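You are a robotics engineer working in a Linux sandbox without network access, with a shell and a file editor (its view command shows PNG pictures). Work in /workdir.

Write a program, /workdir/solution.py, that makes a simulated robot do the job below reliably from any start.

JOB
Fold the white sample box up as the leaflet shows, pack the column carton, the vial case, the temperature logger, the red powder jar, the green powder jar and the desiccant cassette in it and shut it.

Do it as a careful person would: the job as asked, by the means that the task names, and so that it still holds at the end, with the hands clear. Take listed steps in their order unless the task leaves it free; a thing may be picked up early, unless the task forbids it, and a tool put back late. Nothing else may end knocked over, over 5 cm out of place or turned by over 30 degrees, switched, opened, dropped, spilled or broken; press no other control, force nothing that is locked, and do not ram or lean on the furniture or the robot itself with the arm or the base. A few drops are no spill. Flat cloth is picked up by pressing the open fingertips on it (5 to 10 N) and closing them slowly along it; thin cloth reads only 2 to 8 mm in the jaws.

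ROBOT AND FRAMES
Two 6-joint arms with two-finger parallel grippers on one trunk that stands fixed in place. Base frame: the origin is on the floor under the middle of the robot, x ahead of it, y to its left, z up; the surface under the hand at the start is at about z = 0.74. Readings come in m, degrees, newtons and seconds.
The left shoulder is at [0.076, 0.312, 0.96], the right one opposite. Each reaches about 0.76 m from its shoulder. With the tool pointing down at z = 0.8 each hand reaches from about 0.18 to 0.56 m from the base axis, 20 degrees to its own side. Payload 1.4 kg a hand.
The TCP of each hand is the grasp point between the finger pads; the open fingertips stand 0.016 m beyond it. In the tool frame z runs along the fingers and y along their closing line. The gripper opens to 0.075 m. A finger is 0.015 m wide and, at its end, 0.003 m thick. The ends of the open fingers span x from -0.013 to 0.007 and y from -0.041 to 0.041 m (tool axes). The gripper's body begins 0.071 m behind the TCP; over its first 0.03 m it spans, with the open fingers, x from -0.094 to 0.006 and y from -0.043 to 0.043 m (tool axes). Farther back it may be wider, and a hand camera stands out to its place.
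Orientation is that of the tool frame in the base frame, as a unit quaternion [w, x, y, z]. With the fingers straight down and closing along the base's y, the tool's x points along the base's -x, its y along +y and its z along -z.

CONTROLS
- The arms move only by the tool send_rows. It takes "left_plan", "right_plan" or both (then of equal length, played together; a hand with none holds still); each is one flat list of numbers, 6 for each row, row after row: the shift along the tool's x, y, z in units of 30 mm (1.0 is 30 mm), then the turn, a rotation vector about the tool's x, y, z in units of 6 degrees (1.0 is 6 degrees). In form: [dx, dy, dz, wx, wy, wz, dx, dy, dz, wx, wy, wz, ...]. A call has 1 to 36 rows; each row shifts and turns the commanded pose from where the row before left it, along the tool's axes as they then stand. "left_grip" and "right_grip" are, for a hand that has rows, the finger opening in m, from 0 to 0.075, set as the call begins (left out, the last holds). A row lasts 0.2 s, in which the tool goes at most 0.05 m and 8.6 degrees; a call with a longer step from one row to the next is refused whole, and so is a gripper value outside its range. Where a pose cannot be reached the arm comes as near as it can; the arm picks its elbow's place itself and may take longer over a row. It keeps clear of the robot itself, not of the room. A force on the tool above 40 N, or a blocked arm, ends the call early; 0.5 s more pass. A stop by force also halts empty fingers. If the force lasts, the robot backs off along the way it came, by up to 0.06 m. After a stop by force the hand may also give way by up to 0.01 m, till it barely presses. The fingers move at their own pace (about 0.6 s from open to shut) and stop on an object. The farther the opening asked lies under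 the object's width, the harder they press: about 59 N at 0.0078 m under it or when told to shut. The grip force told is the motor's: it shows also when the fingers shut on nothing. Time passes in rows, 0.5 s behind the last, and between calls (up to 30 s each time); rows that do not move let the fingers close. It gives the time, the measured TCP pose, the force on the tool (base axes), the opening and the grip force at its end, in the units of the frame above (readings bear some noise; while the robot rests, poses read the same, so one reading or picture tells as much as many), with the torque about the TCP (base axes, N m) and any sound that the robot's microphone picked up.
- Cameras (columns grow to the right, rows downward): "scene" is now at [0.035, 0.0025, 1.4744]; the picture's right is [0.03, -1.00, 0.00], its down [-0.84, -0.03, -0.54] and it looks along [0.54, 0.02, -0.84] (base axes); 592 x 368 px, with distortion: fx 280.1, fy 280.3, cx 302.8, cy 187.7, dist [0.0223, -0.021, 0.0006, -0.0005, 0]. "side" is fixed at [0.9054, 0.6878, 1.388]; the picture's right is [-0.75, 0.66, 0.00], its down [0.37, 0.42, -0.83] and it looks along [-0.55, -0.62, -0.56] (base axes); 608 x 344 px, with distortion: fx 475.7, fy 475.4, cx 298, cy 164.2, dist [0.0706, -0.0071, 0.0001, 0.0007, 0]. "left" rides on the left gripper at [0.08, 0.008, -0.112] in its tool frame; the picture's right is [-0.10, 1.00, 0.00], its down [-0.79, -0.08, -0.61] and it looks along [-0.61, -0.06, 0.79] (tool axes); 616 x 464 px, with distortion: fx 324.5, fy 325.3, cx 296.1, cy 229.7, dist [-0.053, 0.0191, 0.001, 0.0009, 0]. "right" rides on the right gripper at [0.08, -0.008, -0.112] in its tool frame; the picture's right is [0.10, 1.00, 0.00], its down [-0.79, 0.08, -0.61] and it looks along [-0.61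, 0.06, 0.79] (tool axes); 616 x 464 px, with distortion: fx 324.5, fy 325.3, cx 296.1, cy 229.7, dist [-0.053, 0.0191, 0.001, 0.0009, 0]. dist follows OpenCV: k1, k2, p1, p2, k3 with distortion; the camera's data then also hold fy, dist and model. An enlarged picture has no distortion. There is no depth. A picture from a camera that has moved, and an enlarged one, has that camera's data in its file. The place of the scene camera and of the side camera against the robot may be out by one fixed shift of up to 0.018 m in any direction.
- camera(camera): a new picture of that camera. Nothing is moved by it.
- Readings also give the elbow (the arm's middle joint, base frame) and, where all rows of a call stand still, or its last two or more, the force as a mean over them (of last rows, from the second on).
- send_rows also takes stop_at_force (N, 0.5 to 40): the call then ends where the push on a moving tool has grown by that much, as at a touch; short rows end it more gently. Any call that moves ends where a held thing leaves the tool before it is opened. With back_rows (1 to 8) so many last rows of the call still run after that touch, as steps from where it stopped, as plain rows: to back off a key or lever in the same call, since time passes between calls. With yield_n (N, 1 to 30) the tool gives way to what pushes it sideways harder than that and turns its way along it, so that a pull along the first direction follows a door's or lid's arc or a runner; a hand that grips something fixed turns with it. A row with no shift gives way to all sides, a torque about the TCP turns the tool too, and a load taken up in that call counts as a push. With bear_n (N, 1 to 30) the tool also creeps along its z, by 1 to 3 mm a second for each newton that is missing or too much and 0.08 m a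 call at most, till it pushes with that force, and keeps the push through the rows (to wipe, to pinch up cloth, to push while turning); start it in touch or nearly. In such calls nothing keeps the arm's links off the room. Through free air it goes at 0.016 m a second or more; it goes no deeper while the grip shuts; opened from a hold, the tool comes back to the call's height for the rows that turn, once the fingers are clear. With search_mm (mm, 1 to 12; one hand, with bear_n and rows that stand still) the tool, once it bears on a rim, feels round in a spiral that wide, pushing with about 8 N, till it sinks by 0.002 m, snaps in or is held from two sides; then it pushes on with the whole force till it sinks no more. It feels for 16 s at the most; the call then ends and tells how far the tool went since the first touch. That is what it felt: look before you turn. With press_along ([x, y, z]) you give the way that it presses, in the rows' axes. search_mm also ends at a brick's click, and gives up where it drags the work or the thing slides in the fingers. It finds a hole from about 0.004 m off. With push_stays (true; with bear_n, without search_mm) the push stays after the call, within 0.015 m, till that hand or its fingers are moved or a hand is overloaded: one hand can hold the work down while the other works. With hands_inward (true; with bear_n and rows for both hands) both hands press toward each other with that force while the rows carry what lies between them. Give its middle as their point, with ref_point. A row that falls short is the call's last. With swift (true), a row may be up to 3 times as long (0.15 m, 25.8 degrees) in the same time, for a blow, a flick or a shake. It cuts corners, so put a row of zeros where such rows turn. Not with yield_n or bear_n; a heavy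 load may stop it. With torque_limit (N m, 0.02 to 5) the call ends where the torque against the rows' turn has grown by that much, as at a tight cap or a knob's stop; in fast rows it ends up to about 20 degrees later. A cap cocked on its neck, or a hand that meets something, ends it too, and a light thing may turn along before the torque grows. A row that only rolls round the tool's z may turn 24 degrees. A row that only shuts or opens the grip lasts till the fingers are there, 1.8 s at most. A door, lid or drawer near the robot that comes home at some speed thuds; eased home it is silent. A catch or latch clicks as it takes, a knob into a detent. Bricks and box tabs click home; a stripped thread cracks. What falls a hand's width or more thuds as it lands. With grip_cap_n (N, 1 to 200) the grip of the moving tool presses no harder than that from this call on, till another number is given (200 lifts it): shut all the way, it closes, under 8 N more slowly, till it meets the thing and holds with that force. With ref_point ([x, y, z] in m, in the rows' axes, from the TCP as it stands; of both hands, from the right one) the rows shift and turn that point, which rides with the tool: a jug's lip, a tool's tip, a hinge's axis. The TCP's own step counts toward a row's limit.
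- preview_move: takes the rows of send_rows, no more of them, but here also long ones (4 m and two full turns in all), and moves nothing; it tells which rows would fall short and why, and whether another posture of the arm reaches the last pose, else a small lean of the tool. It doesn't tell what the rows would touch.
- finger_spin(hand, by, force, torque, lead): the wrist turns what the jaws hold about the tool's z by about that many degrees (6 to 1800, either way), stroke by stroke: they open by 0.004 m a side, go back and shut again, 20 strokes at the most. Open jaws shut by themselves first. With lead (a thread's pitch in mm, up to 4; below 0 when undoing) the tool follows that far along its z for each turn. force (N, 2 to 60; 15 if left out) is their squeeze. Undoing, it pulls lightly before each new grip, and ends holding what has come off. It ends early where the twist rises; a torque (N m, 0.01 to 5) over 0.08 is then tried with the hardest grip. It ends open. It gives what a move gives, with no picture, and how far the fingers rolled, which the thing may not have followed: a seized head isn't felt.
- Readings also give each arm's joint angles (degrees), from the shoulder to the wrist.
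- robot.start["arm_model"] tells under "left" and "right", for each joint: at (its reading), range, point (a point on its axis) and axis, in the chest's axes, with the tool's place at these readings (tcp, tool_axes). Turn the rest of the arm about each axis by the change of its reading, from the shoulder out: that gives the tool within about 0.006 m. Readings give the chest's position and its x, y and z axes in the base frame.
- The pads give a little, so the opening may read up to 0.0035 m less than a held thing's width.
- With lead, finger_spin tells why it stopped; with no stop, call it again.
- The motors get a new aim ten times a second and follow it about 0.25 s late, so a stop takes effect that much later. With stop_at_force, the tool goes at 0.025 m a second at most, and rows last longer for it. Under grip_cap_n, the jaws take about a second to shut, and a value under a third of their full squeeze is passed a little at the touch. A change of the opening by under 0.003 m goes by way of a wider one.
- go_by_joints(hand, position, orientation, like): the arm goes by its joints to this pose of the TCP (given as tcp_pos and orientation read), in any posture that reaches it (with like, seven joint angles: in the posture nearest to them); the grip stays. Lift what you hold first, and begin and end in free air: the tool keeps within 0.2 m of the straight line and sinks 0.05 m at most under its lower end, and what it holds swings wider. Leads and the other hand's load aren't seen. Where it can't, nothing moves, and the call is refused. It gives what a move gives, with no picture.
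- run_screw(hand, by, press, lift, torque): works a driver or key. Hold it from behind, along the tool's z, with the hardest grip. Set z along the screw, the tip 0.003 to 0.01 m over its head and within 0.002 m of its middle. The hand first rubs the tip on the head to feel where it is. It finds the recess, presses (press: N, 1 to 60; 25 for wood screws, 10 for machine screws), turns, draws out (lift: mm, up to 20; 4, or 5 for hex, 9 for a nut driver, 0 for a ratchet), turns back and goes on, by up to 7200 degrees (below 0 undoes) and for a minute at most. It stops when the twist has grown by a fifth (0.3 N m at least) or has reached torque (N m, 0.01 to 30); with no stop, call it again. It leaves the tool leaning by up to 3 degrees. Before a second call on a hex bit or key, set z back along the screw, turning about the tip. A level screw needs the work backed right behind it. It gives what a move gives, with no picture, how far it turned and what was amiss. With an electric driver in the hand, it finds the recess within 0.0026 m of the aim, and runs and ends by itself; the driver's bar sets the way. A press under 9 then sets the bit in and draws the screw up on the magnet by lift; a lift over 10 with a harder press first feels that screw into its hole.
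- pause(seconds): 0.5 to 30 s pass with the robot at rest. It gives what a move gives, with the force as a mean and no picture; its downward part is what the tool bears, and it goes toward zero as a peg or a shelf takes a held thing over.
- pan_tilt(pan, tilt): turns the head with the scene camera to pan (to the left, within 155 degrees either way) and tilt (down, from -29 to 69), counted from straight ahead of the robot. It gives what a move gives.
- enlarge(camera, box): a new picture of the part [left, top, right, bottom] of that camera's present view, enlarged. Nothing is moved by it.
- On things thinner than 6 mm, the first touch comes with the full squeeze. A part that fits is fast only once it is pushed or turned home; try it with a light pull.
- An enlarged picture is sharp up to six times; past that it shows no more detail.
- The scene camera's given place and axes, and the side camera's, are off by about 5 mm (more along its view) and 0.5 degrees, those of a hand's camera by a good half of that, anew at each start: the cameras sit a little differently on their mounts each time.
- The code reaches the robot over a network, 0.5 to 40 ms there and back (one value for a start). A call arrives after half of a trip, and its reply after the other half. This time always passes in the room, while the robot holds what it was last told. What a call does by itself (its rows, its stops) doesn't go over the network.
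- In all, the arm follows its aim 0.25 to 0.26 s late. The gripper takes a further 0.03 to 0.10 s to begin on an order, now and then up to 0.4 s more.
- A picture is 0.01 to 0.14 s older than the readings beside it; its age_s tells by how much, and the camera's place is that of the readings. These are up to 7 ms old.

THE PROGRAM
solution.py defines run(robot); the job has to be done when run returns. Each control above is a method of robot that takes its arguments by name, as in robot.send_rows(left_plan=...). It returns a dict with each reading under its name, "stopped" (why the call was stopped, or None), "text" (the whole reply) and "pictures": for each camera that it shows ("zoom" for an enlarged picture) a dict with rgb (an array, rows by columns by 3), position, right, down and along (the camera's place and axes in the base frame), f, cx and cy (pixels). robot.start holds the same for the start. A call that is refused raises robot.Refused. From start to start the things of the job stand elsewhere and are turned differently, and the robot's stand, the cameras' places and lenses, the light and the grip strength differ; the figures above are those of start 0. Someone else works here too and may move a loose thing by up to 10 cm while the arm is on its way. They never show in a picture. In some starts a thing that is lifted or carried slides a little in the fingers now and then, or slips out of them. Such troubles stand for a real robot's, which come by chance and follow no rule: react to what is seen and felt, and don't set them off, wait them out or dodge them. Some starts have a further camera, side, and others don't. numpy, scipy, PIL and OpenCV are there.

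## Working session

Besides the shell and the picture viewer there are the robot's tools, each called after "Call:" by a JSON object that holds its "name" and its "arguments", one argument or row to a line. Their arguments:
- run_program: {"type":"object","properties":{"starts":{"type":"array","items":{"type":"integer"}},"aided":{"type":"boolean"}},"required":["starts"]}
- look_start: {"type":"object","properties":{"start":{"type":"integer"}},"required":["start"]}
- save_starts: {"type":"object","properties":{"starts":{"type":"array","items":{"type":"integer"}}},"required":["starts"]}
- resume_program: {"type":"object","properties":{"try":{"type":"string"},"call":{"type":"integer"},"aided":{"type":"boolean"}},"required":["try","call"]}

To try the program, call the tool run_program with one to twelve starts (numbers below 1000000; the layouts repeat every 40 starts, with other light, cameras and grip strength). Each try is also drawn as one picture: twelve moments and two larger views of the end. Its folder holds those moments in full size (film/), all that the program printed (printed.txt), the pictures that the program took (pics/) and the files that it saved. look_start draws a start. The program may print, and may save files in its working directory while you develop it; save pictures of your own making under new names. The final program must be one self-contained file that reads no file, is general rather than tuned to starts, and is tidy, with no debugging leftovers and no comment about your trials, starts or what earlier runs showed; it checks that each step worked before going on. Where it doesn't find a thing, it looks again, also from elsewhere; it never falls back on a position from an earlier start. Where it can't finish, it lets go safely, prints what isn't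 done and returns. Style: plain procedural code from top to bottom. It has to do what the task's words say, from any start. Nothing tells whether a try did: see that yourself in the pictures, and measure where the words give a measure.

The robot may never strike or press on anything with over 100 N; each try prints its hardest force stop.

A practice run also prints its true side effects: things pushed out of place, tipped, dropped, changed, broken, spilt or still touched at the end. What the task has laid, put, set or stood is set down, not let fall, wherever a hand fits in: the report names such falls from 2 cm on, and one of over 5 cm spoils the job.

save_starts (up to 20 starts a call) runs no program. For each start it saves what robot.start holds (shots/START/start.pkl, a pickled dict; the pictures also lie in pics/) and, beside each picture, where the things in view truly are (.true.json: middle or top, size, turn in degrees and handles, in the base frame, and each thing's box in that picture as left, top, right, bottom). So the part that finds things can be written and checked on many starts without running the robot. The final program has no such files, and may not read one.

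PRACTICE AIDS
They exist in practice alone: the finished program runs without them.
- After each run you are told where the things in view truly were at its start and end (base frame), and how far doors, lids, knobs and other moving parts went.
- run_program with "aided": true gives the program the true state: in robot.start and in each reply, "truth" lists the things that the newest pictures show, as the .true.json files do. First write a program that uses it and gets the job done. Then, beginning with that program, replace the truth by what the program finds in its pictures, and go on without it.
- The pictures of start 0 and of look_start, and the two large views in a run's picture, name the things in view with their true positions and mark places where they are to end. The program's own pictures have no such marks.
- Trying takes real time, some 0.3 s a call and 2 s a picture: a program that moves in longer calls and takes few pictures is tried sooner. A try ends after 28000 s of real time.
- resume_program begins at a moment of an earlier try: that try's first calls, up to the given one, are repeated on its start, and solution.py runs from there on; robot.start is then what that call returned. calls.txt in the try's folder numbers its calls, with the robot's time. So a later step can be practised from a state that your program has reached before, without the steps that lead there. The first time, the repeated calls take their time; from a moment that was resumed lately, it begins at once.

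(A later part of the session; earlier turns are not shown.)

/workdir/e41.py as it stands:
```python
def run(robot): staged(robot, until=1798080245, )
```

```bash
cd /workdir; cat src/g_things.py src/l_pack.py src/m_lid.py src/n_run.py
```

```text
# ---------------------------------------------------------------- the things to pack
# For each: its length, width and height, its place on the box's bottom (where it lies along y), and its hue in degrees.

GOODS = {'column carton': ((115, 28, 20), (67, -8), 217), 'vial case': ((66, 42, 20), (15, -41), 26),
         'temperature logger': ((58, 24, 17), (20, 31), 52), 'red powder jar': ((36, 36, 21), (-44, -52), 0),
         'green powder jar': ((36, 36, 21), (-60, -7), 135), 'desiccant cassette': ((50, 34, 18), (-22, 34), 272)}


def thing_corners(found, inset=0):
    """Points round a thing's coloured part, `inset` mm inside it; of a jar, that part is its cap."""
    length, width, height = found['size']
    if length == width:
        corners = [((width / 2 - inset) * cos(a), (width / 2 - inset) * sin(a), z) for a in range(0, 360, 20) for z in (height - 9 + inset, height - inset)]
    else:
        corners = [(x * (length / 2 - inset), y * (width / 2 - inset), z) for x in (-1, 1) for y in (-1, 1) for z in (inset, height - inset)]
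    return found['foot'] + np.array(corners) @ turn(Z * found['heading']).T


def coloured_patches(view, hue, scale):
    """The outlines of the patches of some hue; `scale` is the picture's pixels per mm."""
    smooth = cv2.GaussianBlur(view['rgb'].astype(np.float32) + 4, (0, 0), 0.7)
    pale = smooth[(np.ptp(smooth, axis=-1) < 0.33 * smooth.max(-1)) & (smooth.max(-1) > 90)]
    white = np.median(pale / pale.mean(-1, keepdims=True), 0) if len(pale) else 1
    hues, saturation, value = cv2.split(cv2.cvtColor((smooth / white / 255).astype(np.float32), cv2.COLOR_RGB2HSV))
    off = np.abs((hues - hue + 180) % 360 - 180)
    mask = (off < (13 if hue < 90 else 27)) & (saturation > (0.5 if 10 < hue < 90 else 0.33)) & (value > 0.1)

    def disc(size):
        return cv2.getStructuringElement(cv2.MORPH_ELLIPSE, (int(size * scale) | 1,) * 2)

    def outlines(mask):
        return cv2.findContours(mask, cv2.RETR_EXTERNAL, cv2.CHAIN_APPROX_NONE)[0]

    mask = cv2.morphologyEx(mask.astype(np.uint8), cv2.MORPH_CLOSE, disc(4.5))
    cv2.drawContours(mask, outlines(mask), -1, 1, -1)
    return [cv2.convexHull(outline)[:, 0] for outline in outlines(cv2.morphologyEx(mask, cv2.MORPH_OPEN, disc(4.5)))]


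def fit_thing(view, hull, size):
    """The place of a thing of some size whose outline fits a patch best, and the misfit in mm."""
    at, axes = view['pose']
    ray = axes @ vec(*(hull.mean(0) - view['centre']) / view['f'], 1)
    depth = (TABLE + 3 + size[2] * 0.7 - at[2]) / min(ray[2], -0.1)
    ways = np.array([(cos(a), sin(a)) for a in range(0, 360, 10)])
    reach = (hull @ ways.T).max(0) + 0.5

    def thing(x):
        return dict(foot=vec(x[0], x[1], TABLE + 3), heading=x[2], size=size)

    def misses(x):
        miss = ((project(view, thing_corners(thing(x), 4)) @ ways.T).max(0) - reach) * depth / view['f'][0] + 3
        return miss - 0.75 * miss.mean()

    fit = min((least_squares(misses, vec(*(at + ray * depth)[:2], heading), loss='soft_l1', diff_step=1e-4, max_nfev=25)
               for heading in ((-100, -40, 20) if size[0] != size[1] else (20,))), key=lambda fit: fit.cost)
    return thing(fit.x), np.sqrt(np.mean(fit.fun ** 2))


def find_thing(name, view, known=None):
    """A thing's foot, heading and size as it lies, or None if the picture doesn't show it."""
    (length, width, height), _, hue = GOODS[name]
    scale = view['f'][0] * max(-view['pose'][1][2, 2], 0.6) / (view['pose'][0][2] - TABLE - height)
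    best = (3.5, None)
    for hull in coloured_patches(view, hue, scale):
        if 0.2 < cv2.contourArea(hull) / (scale ** 2 * length * width) < 5:
            for size, doubt in (((length, width, height), 0), ((length, height, width), 0.7))[:1 + (length > width)]:
                found, misfit = fit_thing(view, hull, known or size)
                if misfit + doubt < best[0] and found['foot'][0] > state['table edge'] and norm(found['foot'] - on_box(0, 200, 0)) < 450:
                    best = misfit + doubt, found
    spotted(name, view, best)
    return best[1]


def find_things():
    """Where each thing is: looked for from above, then in a wider picture, and then with the left hand's camera."""
    found = dict.fromkeys(GOODS)
    for attempt in range(5):
        if attempt < 2:
            wide = 120 * attempt
            view = scene_view(np.array([on_box(x, y, 0) for x in (-190 - wide, 230 + wide) for y in (-100 - wide, 470 + wide)]))
        else:
            target = on_box(*((0, 0), (-60, 280), (60, 280))[attempt - 2], 0)
            swing('left', looking_pose('left', target, turn(-Z * 30) @ turn(-Y * 20) @ DOWN, 300), rest=2)
            view = hand_view('left')
        found = {name: thing or find_thing(name, view) for name, thing in found.items()}
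        if all(found.values()):
            return found
    raise Trouble('the %s was not found' % next(name for name in GOODS if not found[name]))


# ---------------------------------------------------------------- packing

PAD = vec(-3, 0, 8)


def grasp_pose(foot, heading, lean, roll, back, width):
    """The tool at a thing that stands on `foot`. `heading` is the way that the fingers' sloping edge faces, `back` the offset from the middle."""
    R = turn(Z * heading) @ turn(X * roll) @ turn(-Y * lean) @ DOWN
    low = 2 + 10 * sin(lean) + 8 * cos(lean) + abs(sin(roll)) * (width / 2 + 3)
    return foot - turn(Z * heading) @ X * back + Z * low - R @ PAD, R


def put_pose(name, lean, roll, back):
    (_, width, _), place, _ = GOODS[name]
    return grasp_pose(on_box(*place, CARD), state['place'][2] - 90, lean, roll, back, width)


def packing_room():
    return least(room('left', [raised(put_pose(name, 24, 5, 0), up) for up in (0, 75)], 60, park_pose('right')) for name in GOODS)


def choose_grasp(name, found):
    """A grasp (heading, lean, roll, offset, roll when put down) that leaves the arm room at the thing and at its place in the box."""
    (length, width, _), foot = found['size'], found['foot']
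    radial = atan2(*(foot - ARM_BASE['left'])[1::-1])
    headings = [found['heading'] + 180 * k for k in range(-2, 3)] if length > width else [-90, -60, -120, -30, 0, 30]
    headings = [heading for heading in headings if abs(heading - radial) < 112]
    grasps = [(heading, lean, roll * np.sign(radial - heading), back * (length - width), roll * np.sign(radial - heading) / 2 + more)
              for roll, back in ((0, 0), (0, 0.2), (6, 0.2), (12, 0.2), (18, 0.2), (24, 0.2)) for lean in (18, 26, 8)
              for heading in headings for more in (0, 6)]

    def margin(grasp):
        heading, lean, roll, back, then = grasp
        poses = grasp_pose(foot, heading, lean, roll, back, width + 20), put_pose(name, lean, then, back)
        return room('left', [raised(pose, up) for pose in poses for up in (0, 75)], width + 25)

    return first_fit(grasps, margin, 8)


def holding(found):
    return abs(opening('left') - found['size'][1] - 1) < 7


def pick_up(name, found):
    """Take a thing in the left hand. Gives the grasp, or None if the thing isn't held."""
    for _ in range(3):
        heading, lean, roll, back, _ = grasp = choose_grasp(name, found)
        width = found['size'][1]
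        above = raised(grasp_pose(found['foot'], heading, lean, roll, back, width + 20), 70)
        if not swing('left', above, grip=width + 24, grip_cap_n=200, rest=2):
            return None
        before, found = found, find_thing(name, hand_view('left'), found['size'])
        if found is None:
            return None
        turned = (found['heading'] - before['heading'] + 90) % 180 - 90 if found['size'][0] > found['size'][1] else 0
        if norm(found['foot'] - before['foot']) < 12 and abs(turned) < 12:
            break
    else:
        return None
    pose = grasp_pose(found['foot'], heading + turned, lean, roll, back, width + 20)
    log('  grasp', name, np.round(grasp), room('left', [pose]).round())
    if arrive('left', raised(pose, 28), pose, step=15, within=1.5, tries=2) and set_grip('left', 0, rows=5, grip_cap_n=25) and holding(found):
        if glide('left', [raised(pose, 28)], step=10, rest=0) and holding(found):
            return grasp
    lift_off('left', 60, grip=width + 24, grip_cap_n=200)
    return None


def carry_in(name, found, grasp):
    """Carry the held thing low to the box and set it down in its place."""
    _, lean, _, back, roll = grasp
    put = put_pose(name, lean, roll, back)
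    start = aim('left')
    if (move('left', raised(start, 42), step=25) and swing('left', raised(put, 68)) and holding(found)
            and arrive('left', raised(put, 28), step=15, within=2, tries=1) and holding(found)):
        arrive('left', raised(put, -0.5), step=7, within=3, tries=1)
        log('  down', (where('left')[0] - put[0]), wrist_force('left'))
        set_grip('left', found['size'][1] + 9, rows=2, grip_cap_n=200)
    elif holding(found):
        set_down()
    lift_off('left', max(TABLE + 95 - where('left')[0][2], 10))


def set_down():
    """Lower whatever the left hand holds until it rests, and open the fingers."""
    regain('left')
    move('left', raised(aim('left'), TABLE + 20 - aim('left')[0][2]), step=8, stop_at_force=6)
    set_grip('left', opening('left') + 12, grip_cap_n=200)


def packed(name, found, slack):
    """Whether a thing lies flat in the box, within `slack` mm of its place and clear of where the wings and the flap come down."""
    corners = (thing_corners(found) - on_box(0, 0, 0)) @ box_axes()
    off = norm((found['foot'] - on_box(*GOODS[name][1], 0))[:2])
    return off < slack and np.abs(corners[:, 0]).max() < 92 and -88 < corners[:, 1].min() < corners[:, 1].max() < 70


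def pack():
    tries = dict.fromkeys(GOODS, 0)
    while True:
        look()
        for name, found in find_things().items():
            if not packed(name, found, 11 + 8 * tries[name]):
                break
        else:
            return
        tries[name] += 1
        if tries[name] > 5:
            raise Trouble('the %s could not be packed' % name)
        grasp = pick_up(name, found)
        if grasp is not None:
            carry_in(name, found, grasp)


# ---------------------------------------------------------------- the back wall and the lid

def flap_pose(back, lid, height):
    """The right tool astride the lid's flap, with the back wall and the lid at the given angles."""
    p, R = panel_pose('lid flap', angles={**state['angles'], 'back wall': back, 'lid': lid})
    axes = R @ turn(X * 90) @ turn(-Y * 12) @ DOWN
    return p + R @ (PANELS['lid flap'][1] - Y * height) - axes @ TIP, axes


def sweep_pose(back, lid, reach=24):
    """The closed right jaws behind the lid's top end, `reach` mm past it."""
    p, R = panel_pose('lid', angles={'back wall': back, 'lid': lid})
    roll = np.interp(back + lid, (45, 100, 150), (45, 20, 10))
    axes = box_axes() @ turn(X * roll) @ turn(-Y * np.interp(back + lid, (30, 80, 130, 165), (10, 25, 25, 10))) @ DOWN
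    down = box_axes() @ turn(X * min(roll - 13, 90 - back - lid)) @ -Z
    return p + R @ vec(0, -297.4, 0) + down * reach - axes @ vec(0, 3, 16), axes


def lid_top_pose(lid, along):
    """The closed right fingertips on the lid, `along` mm from its hinge."""
    p, R = panel_pose('lid', angles={'back wall': 90, 'lid': lid})
    axes = box_axes() @ turn(X * 25) @ turn(-Y * 10) @ DOWN
    return p + R @ vec(0, -135.1 - along, -1) - axes @ TIP, axes


def left_tips_pose(x, y, z, roll):
    """The closed left fingertips at a point of the box, with the hand leaning toward the tray."""
    R = box_axes() @ turn(-X * roll) @ DOWN
    return on_box(x, y, z) - R @ TIP, R


def tuck_pose(lid, flap, along):
    """The closed left fingertips on the flap's outer face."""
    p, R = panel_pose('lid flap', angles={'back wall': 90, 'lid': lid, 'lid flap': flap})
    return left_tips_pose(*box_axes().T @ (p + R @ vec(0, -297.4 - along, -1) - on_box(0, 0, 0)), 52)


def lid_room():
    right = [sweep_pose(*step) for step in ((14, 0), (55, 12), (90, 15), (90, 30))] + [lid_top_pose(45, 130), lid_top_pose(90, 110)]
    if state['angles']['back wall'] < 25:
        right += [flap_pose(0, 0, 90), flap_pose(0, 0, 16), flap_pose(40, 14, 16)]
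    left = left_tips_pose(-20, -10, 3, 35), left_tips_pose(0, 91, 42, 58), left_tips_pose(0, 160, 110, 58), tuck_pose(71, 102, 31)
    margins = (packing_room, lambda: room('right', right, 10, park_pose('left')) + 4, lambda: room('left', left, 10, park_pose('right')),
               lambda: on_table(on_box(-50, -10, 0)))
    return least(margin() for margin in margins)


def sweep(steps, push=1.6, **options):
    pushes = [box_axes() @ vec(0, sin(back + lid), cos(back + lid)) * push for back, lid in steps]
    return glide('right', [sweep_pose(*step) for step in steps], pushes, step=10, swivel=5, **options)


def get_behind_lid(back, lid):
    p, R = sweep_pose(back, lid)
    behind = box_axes() @ -Y * 28
    return (swing('right', (p + behind - R[:, 2] * 30 + Z * 50, R), grip=0, grip_cap_n=20)
            and glide('right', [(p + behind, R), (p, R)], step=15, swivel=7, rest=0))


def leave_lid():
    """Draw the right hand back from behind the lid."""
    p, R = where('right')
    glide('right', [(p + box_axes() @ vec(0, -45, 15), R)], step=25, rest=0)
    regain('right')


def raise_lid():
    """The left fingertips hold the bottom down while the right hand lifts the lid by its flap and then pushes it up from behind."""
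    for _ in range(3):
        make_room(lid_room)
        on = left_tips_pose(-20, -10, CARD, 35)
        back, lid = state['angles']['back wall'], state['angles']['lid']
        ready = (swing('left', raised(on, 90), grip=0, grip_cap_n=20)
                 and glide('left', [raised(on, 8), on, on], [np.zeros(3), np.zeros(3), -Z * 14], step=12))
        if ready and back + lid < 11:
            ready = (swing('right', flap_pose(back, lid, 90), grip=40, grip_cap_n=200) and arrive('right', flap_pose(back, lid, 16), step=20, within=2)
                     and set_grip('right', 0, rows=4, grip_cap_n=25) and opening('right') > 1)
            steps = (8, 8), (22, 14), (45, 14)
            ready = (ready and glide('right', [flap_pose(*step, 16) for step in steps],
                                     [box_axes() @ vec(0, sin(step[0]), cos(step[0])) * 1.5 for step in steps], step=10, rest=12)
                     and glide('right', [flap_pose(24, 3, 16)], step=12, rest=0))
            p, R = where('right')
            glide('right', [(p, R), (p, R), (p - R[:, 2] * 45, R), (p - R[:, 2] * 45 + Z * 30, R)], step=12, grip=45, grip_cap_n=200, rest=0)
            back, lid = 14, 0
        if ready and get_behind_lid(back, lid):
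            if sweep([step for step in ((22, 6), (35, 12), (55, 14), (75, 14), (90, 17)) if step[0] > back], rest=20):
                sweep([(75, 14), (50, 6), (40, 0)], 0, rest=0)
            leave_lid()
        lift_off('left', 95)
        look('back wall', 'lid')
        if state['angles']['back wall'] > 28:
            return
    raise Trouble('the lid would not stay up')


def lower_lid():
    """Bring the lid down to just above the front wall, with the left fingertips keeping the box from sliding."""
    back, lid = state['angles']['back wall'], state['angles']['lid']
    if not (swing('left', left_tips_pose(0, 130, 100, 58), grip=0, grip_cap_n=20)
            and arrive('left', left_tips_pose(0, 110, 42, 58), left_tips_pose(0, 91, 42, 58), step=15, within=2) and get_behind_lid(back, lid)):
        return False
    steps = [step for step in ((60, 14), (78, 14), (90, 16), (90, 30)) if sum(step) > back + lid + 4]
    if steps and not sweep(steps, rest=0):
        return False
    for lid, along in ((45, 130), (58, 118), (70, 110)):
        if lid == 70 and not glide('left', [left_tips_pose(0, 135, 50, 58), left_tips_pose(0, 135, 100, 58)], step=15, rest=0):
            return False
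        pose = lid_top_pose(lid, along)
        if not glide('right', [pose], box_axes() @ vec(0, cos(lid), -sin(lid)) * 1.2, step=8, rest=2) or where('right')[0][2] > pose[0][2] + 9:
            return False
        say(lid)
    return True


def tuck_flap():
    """Push the flap in behind the front wall while the lid comes down."""
    start = min(state['angles']['lid flap'], 80)
    if not arrive('left', tuck_pose(71, start - 25, 34), step=15, within=2):
        return False
    for flap, push in ((start - 5, 1), (88, 3 + (77 - start) / 8), (103, 5 + (77 - start) / 8)):
        if not glide('left', [tuck_pose(71, flap, 31)], box_axes() @ vec(0, cos(70 + flap), -sin(70 + flap)) * push, rest=2):
            return False
        say('tuck')
    goal = lid_top_pose(80, 110)
    done = glide_both({'right': [goal], 'left': [tuck_pose(76, 103, 30)]}, {'right': -Z * 3, 'left': box_axes() @ -Y * push})
    say('down')
    return done and where('right')[0][2] < goal[0][2] + 4


def lid_shut():
    angles = state['angles']
    return angles['back wall'] > 84 and angles['back wall'] + angles['lid'] > 176 and angles['lid flap'] > 70


def shut_lid():
    for _ in range(4):
        make_room(lid_room, 0)
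        tucked = state['angles']['back wall'] + state['angles']['lid'] > 166 and state['angles']['lid flap'] > 70
        if tucked:
            tucked = swing('right', raised(lid_top_pose(80, 110), 50), grip=0, grip_cap_n=20)
        else:
            tucked = lower_lid() and tuck_flap()
            if not tucked: peek('lid')
            p, R = where('left')
            glide('left', [(p + box_axes() @ vec(0, 30, 15), R), (p + box_axes() @ vec(0, 110, 70), R)], step=20, rest=0)
        if tucked and glide('right', [lid_top_pose(91, 110)], -Z * 6, rest=2) and glide('right', [lid_top_pose(91, 110)], -Z * 11, rest=30):
            lift_off('right', 70)
        else:
            glide('right', [lid_top_pose(45, 130), sweep_pose(90, 16), sweep_pose(60, 14), sweep_pose(40, 8)], step=15, swivel=7, rest=0)
            leave_lid()
        look('back wall', 'lid', 'lid flap')
        if lid_shut():
            return
    raise Trouble('the lid would not stay shut')


# ---------------------------------------------------------------- the job

def measure_blank(guess):
    """Find the flat blank in an enlarged picture of the scene camera."""
    view = scene_view(blank_corners(guess))
    place, share = match_blank(view, guess, (36, 36), guess[2] + np.arange(-8, 9, 2), 3)
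    return view, place, share


def get_bearings():
    """Find the blank, use its outline to learn the errors of the arms and the cameras, and map the table round it."""
    park(*HANDS)
    for _ in range(3):
        _, before, _ = measure_blank(find_blank())
        views = survey(before)
        view, after, share = measure_blank(before)
        if share > 0.3 and norm((after - before) * vec(1, 1, 2)) < 7:
            place, sightings = calibrate(views, before)
            log('calibrated', place, true_place(), len(views), [sum(s[0]['hand'] == hand for s in sightings) for hand in HANDS])
            if all(sum(found[0]['hand'] == hand for found in sightings) >= 2 for hand in HANDS):
                break
    else:
        raise Trouble('the flat box could not be measured')
    seen, _, _ = sight_blank(view, after)
    state['scene_error'] = difference(view['given'], compose(box_pose(place), seen))
    state.update(place=place, angles=dict.fromkeys(PANELS, 0.0), share=0.45, shifts=0)
    map_table(scene_view())
    log('scene', state['scene_error'], 'edge', state['table edge'])


def fold_sides():
    for side in SIDES:
        crease_flap(side + ' wall', 89, 83.5, 79)


def crease_lid():
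    for side in SIDES:
        crease_flap(side + ' wing', 93, 89.5, 87)
    crease_flap('lid flap', 71, 62, 55)


def let_go_safely():
    if 8 < opening('left') < 60 and state['reply']['left_grip_force'] > 5:
        set_down()
    for hand in HANDS:
        if where(hand)[0][2] < TABLE + 110:
            lift_off(hand, 80, grip=min(opening(hand) + 25, 75), grip_cap_n=200)
    park(*HANDS)


STEPS = (('finding the box', get_bearings), ('the side walls', fold_sides), ('the ears', fold_ears), ('the front wall', roll_in_front),
         ("the lid's wings and flap", crease_lid), ('the back wall', raise_lid), ('packing', pack), ('shutting the lid', shut_lid))


def run(robot):
    begin(robot)
    for index, (_, step) in enumerate(STEPS):
        try:
            step()
        except (Trouble, robot.Refused) as trouble:
            let_go_safely()
            print('Stopped: %s. Not done: %s.' % (trouble, ', '.join(name for name, _ in STEPS[index:])))
            return
    print('The box is folded, packed and shut.')
```

```bash
cd /workdir; cat dev.py go.sh mk.sh brief.py off.py; nproc; free -g
```

```text
# ================================================================ DEV ONLY
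import pickle as _pk, time as _tm, os as _os, glob as _gl
np.set_printoptions(suppress=True, linewidth=200, precision=1)
_LOG = open('log.txt', 'w')
def log(*a):
    _LOG.write(' '.join(str(x) for x in a) + '\n'); _LOG.flush()
_SHORT = {'right side': 'nS', 'left side': 'fS', 'right front ear': 'nFE', 'left front ear': 'fFE', 'right back ear': 'nBE', 'left back ear': 'fBE', 'front wall': 'F', 'wall top': 'T', 'inner wall': 'I', 'back wall': 'B', 'lid': 'L', 'right lid wing': 'nW', 'left lid wing': 'fW', 'lid flap': 'LF'}
_DEV = dict(end=_tm.time() + 600, calls=0, truth=[], pics=0)
class _Proxy:
    def __init__(self, robot):
        self._r = robot; self.start = robot.start; self.Refused = robot.Refused
        _DEV['truth'] = robot.start.get('truth') or []
    def __getattr__(self, name):
        f = getattr(self._r, name)
        def g(**kw):
            if _tm.time() > _DEV['end']: raise TimeoutError()
            try: r = f(**kw)
            except self.Refused as e:
                log('  REFUSED', name, e); raise
            finally: _DEV['calls'] += 1
            if r.get('truth'): _DEV['truth'] = r['truth']
            if name in ('send_rows', 'go_by_joints'):
                extra = [l for l in r['text'].split('\n') if not l.startswith(('stop', 't:', 'left_', 'right_', 'chest', 'head', 'left joints', 'right joints'))]
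                if extra: log('  #%d TEXT' % _DEV['calls'], extra)
                if r['stopped']: log('  #%d STOP' % _DEV['calls'], r['stopped'][11:70], 'of', len(kw.get('right_plan') or kw.get('left_plan') or []) // 6)
            return r
        return g
def true_place():
    for t in _DEV['truth']:
        if t['name'] == 'white sample box':
            return vec(t['centre'][0] * 1000, t['centre'][1] * 1000, (t['yaw']) % 360 - 180)
def true_angles():
    known = state.setdefault('_angles', {k: 0.0 for k in _SHORT.values()})
    known.update({_SHORT[t['name'][17:]]: t['now'] for t in _DEV['truth'] if 'now' in t and t['name'][17:] in _SHORT})
    return known
def tinfo():
    seen = [_SHORT.get(t['name'][17:]) for t in _DEV['truth']]
    out = ' '.join(('%s=%.0f' if kv[0] in seen else '%s~%.0f') % kv for kv in true_angles().items() if abs(kv[1]) > 0.6)
    for t in _DEV['truth']:
        if t['name'] == 'white sample box': out += ' box %s' % true_place() + (' tilt %s' % t['tilt'] if t['tilt'] else '')
    return out
def show(hand, tag='', local=(0, 0, 16)):
    c, B = box_pose(state['place']); p, R = where(hand); r = state['reply']; a = aim(hand)
    log('#%d' % _DEV['calls'], tag, hand[0], 'tip', B.T @ (p + R @ vec(*local) - c), 'lag', B.T @ (p - a[0]), B.T @ rotvec(R @ a[1].T), 'F', wrist_force(hand), 'o %.1f g %.0f |' % (opening(hand), r[hand + '_grip_force']), tinfo())
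def checkpoint(name):
    name += '%d' % _DEV['calls']
    _pk.dump(({k: v for k, v in state.items() if k not in ('robot', 'reply')}, _DEV['calls']), open('ck_%s.pkl' % name, 'wb'))
    log('CHECKPOINT', name, 't', state['reply']['t'])
def restore(robot, run, name):
    s, _DEV['calls'] = _pk.load(open('/workdir/runs/%s/ck_%s.pkl' % (run, name), 'rb'))
    state['push'] = {h: np.zeros(6) for h in HANDS}; state.update(s); state['push'] = {h: np.resize(np.append(v, np.zeros(3)), 6) for h, v in state['push'].items()}; state['robot'] = robot; state['reply'] = robot.start; state.setdefault('clicks', 0)
def snap(cam, pt=(0, 0, 0), half=150):
    c, B = box_pose(state['place']); P = c + B @ vec(*pt)
    if cam in HANDS: return state['robot'].camera(camera=cam)
    pts = P + np.array([[x, y, z] for x in (-1, 1) for y in (-1, 1) for z in (-0.3, 0.3)]) * half
    if cam == 'scene': return scene_view(pts)
    v = state['side']; q = project(v, pts); H, W = v['gray'].shape
    lo, hi = q.min(0), q.max(0); hw = min(max(hi[0] - lo[0], (hi[1] - lo[1]) * W / H) / 2 * 0.8, W / 2); hh = hw * H / W
    m = np.clip((lo + hi) / 2, (hw, hh), (W - hw, H - hh))
    return state['robot'].enlarge(camera='side', box=[int(m[0] - hw), int(m[1] - hh), int(m[0] + hw), int(m[1] + hh)])
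def at(pt, R, local=(0, 0, 16)):
    c, B = box_pose(state['place']); R = B @ R
    return c + B @ vec(*pt) - R @ vec(*local), R
def tool(spin, lean=0, toward=0):
    """box-frame orientation: spin about z, then top of the tool leans `lean` deg toward azimuth `toward`"""
    return turn(vec(-sin(toward), cos(toward), 0) * lean) @ turn(Z * spin) @ DOWN
def margin(hand, pose): return inverse(hand, to_read(hand, pose))[1]
def bx(v): return box_pose(state['place'])[1] @ vec(*v)
def tip(hand, local=(0, 0, 16)):
    c, B = box_pose(state['place']); p, R = where(hand); return B.T @ (p + R @ vec(*local) - c)
def wrist_force(hand):
    """sideways force that the tips exert, from the lag of the soft wrist joints (box axes)"""
    q = inverse(hand, reading(hand))[0]; dq = inverse(hand, state['command'][hand])[0] - q
    (p, R), pts, ax = chain(hand, q)
    J = np.cross(ax, (p + R @ Z * 16 - pts) / 1000); w = 1 / (np.radians(JOINT_LAG) * JOINT_STIFFNESS + 0.02)
    F = np.linalg.lstsq(J * w[:, None], np.radians(dq) * JOINT_STIFFNESS * w, rcond=None)[0]
    return box_pose(state['place'])[1].T @ F
_LONG = dict(nS='near wall', fS='far wall', nFE='near front ear', fFE='far front ear', nBE='near back ear', fBE='far back ear', F='front wall', T='wall top', I='inner wall', B='back wall', L='lid', nW='near wing', fW='far wing', LF='lid flap')
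def sync():
    if true_place() is not None: state['place'] = true_place() + (0, 0.7, 0.3)
    state['angles'] = {_LONG[k]: v for k, v in true_angles().items()}
def _unused(): pass
def record(kind, view, **more):
    n = _DEV['calls']; _os.makedirs('looks', exist_ok=True)
    _pk.dump(dict(kind=kind, view={k: v for k, v in view.items() if k != 'gray'}, before=dict(place=state['place'], angles=dict(state['angles'])), truth=_DEV['truth'],
                  known=dict(true_angles()), hands={h: where(h) for h in HANDS}, **more), open('looks/%04d.pkl' % n, 'wb'))
def sighted(view, place, names, found, angles, share):
    n = _DEV['calls']; _os.makedirs('looks', exist_ok=True)
    _pk.dump(dict(view={k: v for k, v in view.items() if k != 'gray'}, place=place, before=dict(state['angles']), names=names, found=found, angles=angles, truth=_DEV['truth']), open('looks/%04d.pkl' % n, 'wb'))
    short = {v: k for k, v in _LONG.items()}; tp = true_place()
    log('  look #%d t%.0f' % (n, state['reply']['t']), ' '.join('%s=%.0f' % (short[k], angles[k]) for k in names), '(%s)' % fresh(' '.join(short[k] for k in names)), found.round(), '%.2f' % share,
        '' if tp is None or norm((found - tp) * vec(1, 1, 3)) < 4 else 'ERR %s' % (found - tp))
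def true_thing(name):
    for t in _DEV['truth']:
        if t['name'] == name: return dict(foot=vec(t['centre'][0], t['centre'][1], t['foot_top_z'][0]) * 1000, heading=t['yaw'], size=GOODS[name][0])
def spotted(name, view, best):
    t, f = true_thing(name), best[1]; hand = 'hand' in view
    err = None if not (t and f) else vec(*(f['foot'] - t['foot'])[:2], (f['heading'] - t['heading'] + 90) % 180 - 90 if 'jar' not in name else 0)
    if hand or not f or (err is not None and norm(err) > 5) or f['size'] != GOODS[name][0]:
        _pk.dump(dict(view={k: v for k, v in view.items() if k != 'gray'}, name=name, truth=_DEV['truth'], place=state['place']), open('looks/t%04d%s.pkl' % (_DEV['calls'], name[:3]), 'wb'))
        log('  spot #%d' % _DEV['calls'], name[:5], 'hand' if hand else '', '%.1f' % best[0], err, f and f['size'] != GOODS[name][0] and 'SIDE' or '')
def peek(tag):
    log('  peek #%d' % _DEV['calls'], tag); _os.makedirs('looks', exist_ok=True); r = state['reply']
    for cam in ('side', 'scene'):
        if cam in state:
            v = snap(cam, (0, 40, 50), 130); cv2.imwrite('looks/p%04d_%s.png' % (_DEV['calls'], cam), (v['rgb'] if 'rgb' in v else v['pictures']['zoom']['rgb'])[..., ::-1])
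def say(tag): log('  ', tag, fresh('B L LF'), (true_place() - state['place']).round() if true_place() is not None else '', 'R', tip('right')[1:].round(), 'L', tip('left')[1:].round())
_DEV['trace'] = False
def trace(crease, tag):
    if tag[:2] == '--': log(tag, 'side', crease['side'], 'a%.0f' % crease['angle'], 'room %.0f' % bite_room(crease), 'P%.0f' % state['most press']); return
    short = {v: k for k, v in _LONG.items()}
    log('     %s d%.0f o%.0f r%.0f' % (tag[:8], *bite_now(crease)), 'f%.0f' % norm(force('right')), fresh(short[crease['name']]), '' if true_place() is None else 'b%.0f' % ((true_place() - state['place'])[:2] @ crease['out'][:2]))
def guarded(f):
    def run(robot):
        try: f(robot)
        except Exception as e:
            import traceback; log(traceback.format_exc()[-700:])
    return run
def fresh(keys):
    seen = [_SHORT.get(t['name'][17:]) for t in _DEV['truth']]; A = true_angles()
    return ' '.join('%s=%.0f' % (k, A[k]) for k in keys.split() if k in seen)
def hemlog(y, z):
    w = opening('left'); t = tip('left', (6, -w / 2, 16)); R = box_axes().T @ where('left')[1]
    log('#%d' % _DEV['calls'], 'goal %.0f,%.0f at %.0f,%.0f roll%.0f' % (y, z, t[1], t[2], atan2(-R[1, 2], -R[2, 2])), 'F', wrist_force('left').round(), 'o%.0f g%.0f' % (w, state['reply']['left_grip_force']), fresh('F T I nS fS nFE fFE'), (true_place() - state['place']).round() if true_place() is not None else '')
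def earlog(side, end):
    log('   #%d' % _DEV['calls'], side, end, fresh('nS fS nFE fFE nBE fBE'), (true_place() - state['place']).round() if true_place() is not None else '')
def rlog(crease, tag):
    pin, w, roll = bite_now(crease)
    log('#%d' % _DEV['calls'], tag, 'd%.1f o%.1f r%.1f g%.0f' % (pin, w, roll, state['reply']['right_grip_force']), fresh('F T I nS fS nFE fFE'), (true_place() - state['place']).round() if true_place() is not None else '')
def staged(robot, ck=None, first=0, last=99, until=0):
    robot = _Proxy(robot); t0 = _tm.time(); _DEV['end'] = until
    if ck: restore(robot, *ck)
    else:
        begin(robot)
        if 'side' in robot.start['pictures']: pic = robot.start['pictures']['side']; state['side'] = make_view(pic, given_pose(pic))
    for index, (name, step) in list(enumerate(STEPS))[first:last]:
        try: step()
        except TimeoutError:
            log('TIMEOUT in', name); return
        except Trouble as e:
            log('TROUBLE', e, tinfo()); checkpoint('trouble'); let_go_safely(); return
        checkpoint('s%d_' % (index + 1)); log('   real %.0f cpu %.0f' % (_tm.time() - t0, _tm.process_time()))
    print('DONE')
#!/bin/bash
# go.sh minutes [staged args]
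echo "def run(robot): staged(robot, until=$(( $(date +%s) + 60*$1 )), $2)" > e41.py; ./mk.sh e41.py; date
#!/bin/bash
cd /workdir; cat src/*.py dev.py "$@" g.py > solution.py; python3 -m py_compile solution.py
import sys,re,glob
run,stage=sys.argv[1],sys.argv[2]
for d in sorted(glob.glob('runs/%s_*'%run)):
    if len(sys.argv)>3 and d.split('start')[1] not in sys.argv[3:]: continue
    t=open(d+'/log.txt').read(); parts=re.split(r'CHECKPOINT s\d_.*\n.*\n',t); k=int(stage)-1
    if k>=len(parts): continue
    out=[]
    for l in parts[k].split('\n'):
        m=re.match(r'  look #\d+ t\d+ (.*?) ?\((.*?)\) \[(.*?)\] (\S+)(.*)',l)
        if l.startswith('--'): out.append('|'+l.split()[4])
        elif m: out.append((m[1]+('(%s)'%m[2].split('=')[-1] if m[2] else '') if m[1] else '@'+','.join(x.rstrip('.') for x in m[3].split()))+(' ERR' if m[5].strip() else ''))
        elif 'STOP' in l: out.append('STOP'+('f' if 'force' in l else 'b'))
        elif l.startswith('     ') and out and re.search(r'[A-Z]=(-?\d+)',l):
            a=re.search(r'[A-Z]=(-?\d+)',l)[1]
            if out[-1].startswith('^'): out[-1]='^%d'%max(int(a),int(out[-1][1:]))
            else: out.append('^'+a)
    print(d[9:],' '.join(out))
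import glob,pickle,os,json
for _f in sorted(glob.glob('/workdir/src/*.py')): exec(compile(open(_f).read(),_f,'exec'))
from tools import loadpic
from PIL import Image
np.set_printoptions(suppress=True,linewidth=200,precision=1)
class _R: pass
def begin_off(start):
    r=_R(); r.start=pickle.load(open(f'/workdir/shots/{start}/start.pkl','rb')); begin(r)
def load_ck(run,name):
    s,_=pickle.load(open(f'/workdir/runs/{run}/ck_{name}.pkl','rb')); state.update(s)
def view_off(path):
    pic=loadpic(path); kind=os.path.basename(path)[4:-4]
    if kind in HANDS:
        read=compose(given_pose(pic),invert(state['mount'][kind]))
        v=make_view(pic,hand_camera_pose(kind,to_true(kind,read))); v.update(hand=kind,read=read)
    else:
        v=make_view(pic,nudged(given_pose(pic),state['scene_error'])); v['given']=given_pose(pic)
    return v
def dots(im,px,col,r=1):
    for q in np.clip(px,-999,9999): cv2.circle(im,(int(round(q[0])),int(round(q[1]))),r,col,-1)
def grid(ims,cols,path='/workdir/v/a.png',sc=1):
    h=max(i.shape[0] for i in ims); w=max(i.shape[1] for i in ims)
    W=np.zeros((h*((len(ims)+cols-1)//cols),w*cols,3),np.uint8)
    for k,i in enumerate(ims): W[(k//cols)*h:(k//cols)*h+i.shape[0],(k%cols)*w:(k%cols)*w+i.shape[1]]=i
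    if sc!=1: W=cv2.resize(W,None,fx=sc,fy=sc,interpolation=cv2.INTER_AREA)
    Image.fromarray(W).save(path)
2
               total        used        free      shared  buff/cache   available
Mem:               3           0           3           0           0           3
Swap:              0           0           0
```

```bash
cd /workdir; ls runs/082_start12; head -40 runs/082_start12/log.txt; for s in 2 3 4; do python3 brief.py 082 $s; done
```

```text
calls.txt
ck_front423.pkl
ck_front462.pkl
ck_s1_40.pkl
ck_s2_211.pkl
ck_s3_275.pkl
ck_trouble498.pkl
film
film.png
log.txt
looks
pics
printed.txt
solution.py
  #1 TEXT ['the right forearm leant on something, up to 9 N']
  #1 STOP row 16 (right hand): the force on the tool passed its limit of 16
  #3 TEXT ['the right forearm leant on something, up to 14 N']
  #3 STOP row 3 (right hand): the arm was blocked; the commanded pose of 4
  #22 TEXT ['the right forearm leant on something, up to 16 N']
  #22 STOP row 20 (right hand): the arm was blocked; the commanded pos of 21
  #24 TEXT ['the right forearm leant on something, up to 15 N']
  #24 STOP row 3 (right hand): the arm was blocked; the commanded pose of 4
calibrated [387.9 -57.  -33.1] [387. -58. -33.] 13 [6, 7]
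scene [-9.7 -0.   6.8 -0.3  0.1  0. ] edge 200.0
CHECKPOINT s1_40 t 59.9
   real 137 cpu 12
-- near wall side 1 a0 room 19 P25
     firm d16 o66 r-2 f28 nS=0 b2
     roll d17 o64 r15 f28 nS=24 b2
     roll d13 o13 r31 f23 nS=18 b1
  #52 TEXT ['the right forearm leant on something, up to 21 N']
  #52 STOP row 18 (right hand): the arm was blocked; the commanded pos of 18
  #54 TEXT ['the right forearm leant on something, up to 19 N']
  #54 STOP row 4 (right hand): the arm was blocked; the commanded pose of 4
  look #55 t97 nS=16 () [388. -57. -33.] 0.44 
-- near wall side 1 a16 room 19 P25
     roll d21 o64 r15 f24 nS=44 b2
     roll d18 o54 r31 f23 nS=68 b1
     draw d14 o40 r31 f21 nS=59 b-16
     draw d11 o32 r32 f23 nS=65 b-16
     draw d10 o22 r32 f28 nS=76 b-16
  #67 STOP row 5 (right hand): the held thing left the tool; the comma of 7
     stop d23 o9 r29 f1 nS=107 b-22
  #70 TEXT ['the right forearm leant on something, up to 24 N']
  #70 STOP row 18 (right hand): the arm was blocked; the commanded pos of 18
  look #71 t127 nS=56 () [410. -77. -36.] 0.40 
-- near wall side 1 a56 room 20 P16
     flat 77  d39 o67 r26 f18 nS=74 b-0
     flat 112 d31 o39 r28 f18 nS=90 b-13
     flat 133 d30 o23 r28 f18 nS=108 b-13
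     flat 145 d29 o20 r26 f16 nS=110 b-13
     flat 153 d29 o18 r20 f17 nS=108 b-13
  #84 TEXT ['the right forearm leant on something, up to 29 N']
  #84 STOP row 17 (right hand): the arm was blocked; the commanded pos of 17
start0 @464,-236,-8 |-1 ^23 nS=16 @430,-230,-8 |1 ^60 nS=30(29) |1 ^123 nS=70(69) |1 ^138 nS=66(81) |1 ^138 nS=80(81) |1 ^142 nS=65(84) |1 ^140 nS=65(84) |1 ^139 STOPb ^103 nS=82 |1 ^0 STOPf ^4 fS=4 |1 ^41 fS=14 |1 ^50 fS=22 |-1 ^64 fS=38 |-1 ^122 fS=72 |-1 ^142 fS=82 |-1 ^146 fS=125
start11 @366,-138,10 |-1 ^39 nS=14 |-1 ^57 nS=28 |-1 ^122 nS=74 |-1 ^141 nS=74 |-1 ^144 nS=74 |-1 ^150 nS=74 |-1 ^158 nS=74 |-1 ^162 nS=96 |-1 ^25 fS=20 |-1 ^47 STOPf ^33 fS=32 |-1 ^118 fS=68 |-1 ^138 fS=80 |-1 ^144 fS=118
start12 |1 ^24 STOPb STOPb nS=16 |1 ^76 STOPb ^107 STOPb nS=56 |1 ^110 STOPb STOPb nS=60 |1 ^135 STOPb STOPb nS=78 |1 ^138 STOPb STOPb nS=78 |1 ^139 STOPb STOPb nS=80 |-1 ^28 STOPb STOPb fS=20 |-1 ^82 STOPb ^102 STOPb STOPb fS=53 |-1 ^110 STOPb STOPb fS=66 |-1 ^126 STOPb STOPb fS=77 |-1 ^137 STOPb STOPb fS=84
start15 |1 ^22 nS=17(16) ERR |1 ^49 nS=24(23) ERR |1 ^71 STOPf ^102 nS=52(52) ERR @459,-262,15 ERR |1 ^118 nS=62(62) ERR |1 ^134 nS=70(72) ERR |1 ^135 nS=78(79) ERR |1 ^137 nS=78(80) ERR @442,-258,8 ERR |1 ^136 STOPf ^103 nS=79(80) ERR @440,-256,0 ERR |1 ^0 STOPf ^6 fS=7 ERR |1 ^41 fS=16 ERR |1 ^44 STOPf ^29 fS=33 ERR |1 ^121 fS=71 ERR |1 ^138 fS=80 ERR |1 ^139 fS=82 ERR |1 ^110 STOPf ^103 fS=82 ERR
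start17 |1 ^37 nS=14 |1 ^57 nS=28 |1 ^127 nS=73 |1 ^139 nS=80 |1 ^141 nS=82 |1 ^142 nS=82 |1 ^6 fS=6 |1 ^22 fS=11 |-1 ^49 fS=18 |-1 ^100 fS=60 |-1 ^106 fS=64 |-1 ^136 fS=79 |-1 ^143 fS=84
start2 @359,-230,-17 |1 ^39 nS=14 |1 STOPf ^14 nS=14 |1 ^63 nS=32 |1 ^131 nS=76 |1 ^141 nS=81 |1 ^143 nS=70 |1 ^144 nS=84 |-1 ^25 fS=19 |-1 ^63 STOPf ^32 fS=38 |-1 ^120 fS=70 |-1 ^137 fS=80 |-1 ^141 fS=83 |-1 ^140 fS=84
start4 @460,-255,10 @456,-295,9 |1 ^22 STOPf ^15 nS=16(15) @414,-289,8 |1 ^57 nS=26(25) |1 ^69 STOPf ^56 nS=32(32) |1 ^112 nS=62(63) @412,-231,-0 |-1 ^133 nS=76(78) |-1 ^137 nS=79(80) |-1 ^138 nS=80(81) |1 ^27 fS=19 |1 ^58 fS=32 |1 ^120 fS=70 |1 ^134 fS=78 |-1 ^145 fS=86
start7 |-1 ^23 nS=17 |-1 ^49 nS=24 |-1 ^68 STOPb ^104 nS=53 @436,-189,11 |-1 ^118 nS=60 |-1 ^122 nS=68 |-1 ^133 nS=76 @426,-200,0 |-1 ^136 nS=78 |-1 ^136 nS=79 |1 ^7 fS=7 |1 ^40 fS=16 |1 ^44 STOPf ^27 fS=28 |1 ^121 fS=72 |1 ^136 fS=80 |1 ^138 fS=82 |-1 ^139 STOPf ^103 fS=82
start0 @413,-281,1 @418,-307,1 nFE=86(85) @428,-285,-0 nBE=85(86) @402,-282,1 fBE=-0 fFE=90 fBE=-1 fBE=-0
start11 @369,-141,8 nFE=28 ERR nFE=92 nFE=93 @372,-168,0 ERR @372,-168,0 STOPf nBE=-2(-32) fBE=67 @398,-196,2 @400,-196,1 fFE=92 nBE=76(82) fBE=-2 nBE=84(88) fBE=-2
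start12 STOPb @365,-200,-8 STOPb STOPb nFE=90 STOPb STOPb nBE=83(85) STOPb STOPb fBE=85(86) STOPb STOPb fFE=84
start15 @426,-255,8 ERR nFE=86 ERR nBE=85(86) ERR fBE=86 ERR fFE=86 ERR
start17 nFE=86 nBE=84(86) fBE=85 fFE=84
start2 nFE=89 @366,-231,-8 nBE=84(87) fBE=86 fFE=86
start4 @415,-278,1 nFE=85 @416,-308,1 nBE=86(87) @396,-285,0 fBE=86(86) fFE=86
start7 nFE=86 nBE=84(86) fBE=85 fFE=86
start12 |1 ^31 STOPb STOPb I=11 |1 ^44 STOPb STOPb I=21 |1 ^62 STOPb STOPb I=32 |1 ^108 STOPb STOPb I=64 |1 ^73 STOPf ^69 STOPb STOPb I=64 |1 ^115 STOPf STOPb I=70 |1 ^37 STOPb STOPb F=16 |1 ^57 STOPb STOPb F=26 STOPb @368,-202,-9 ^69 STOPf STOPb F=44 T=28 I=42 STOPb STOPb STOPb F=48 T=29 I=47 STOPb @370,-202,-9 STOPb STOPb F=72 T=26 I=73(76) ERR F=72 T=27 I=12(76) ERR STOPb STOPb
start15 |1 ^29 I=12 ERR |1 ^49 I=24 ERR |1 ^113 I=66 ERR |1 ^36 F=12 ERR |1 ^52 F=24 ERR @393,-174,-0 ERR ^46 F=36 T=3 I=62 ERR ^70 F=44 T=4 I=56 ERR @395,-176,-0 ERR F=46 T=28 I=38 ERR @394,-174,-0 ERR F=44 T=28 I=42 ERR
start17 |1 ^12 I=10 |1 ^49 I=23 |1 ^113 I=64 |1 ^114 I=68 |1 ^36 F=15 |1 ^55 F=26 ^64 F=40 T=2 I=62 STOPb F=44 T=30 I=40
start2 |1 ^31 I=10 |1 ^49 I=22 |1 ^69 STOPf ^32 I=34 |1 ^114 I=66 |1 ^37 F=14 |1 ^50 F=26 @385,-202,-8 ^57 F=36 T=5 I=61 ^68 F=44 T=28 I=33 F=90 T=85 I=94
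start4 |1 ^38 I=14 |1 ^60 I=27 |1 ^112 I=64 |1 ^106 I=65 |1 ^109 I=66 |1 ^38 F=16 |1 ^57 F=26 @384,-204,-17 ^56 STOPf ^44 F=24 T=28 I=34 ^58 F=33 T=2 I=62 @382,-203,-17
start7 |1 ^12 I=12 |1 ^45 I=22 |1 ^112 I=66 |1 ^38 F=18 @381,-202,-8 ^45 STOPf ^29 F=20 T=2 I=62 @381,-201,-9 ^48 F=34 T=4 I=52 @381,-206,-9 ^67 F=44 T=4 I=57 STOPb F=45 T=28 I=36 @370,-221,-6 @370,-221,-6 F=46 T=3 I=57
```

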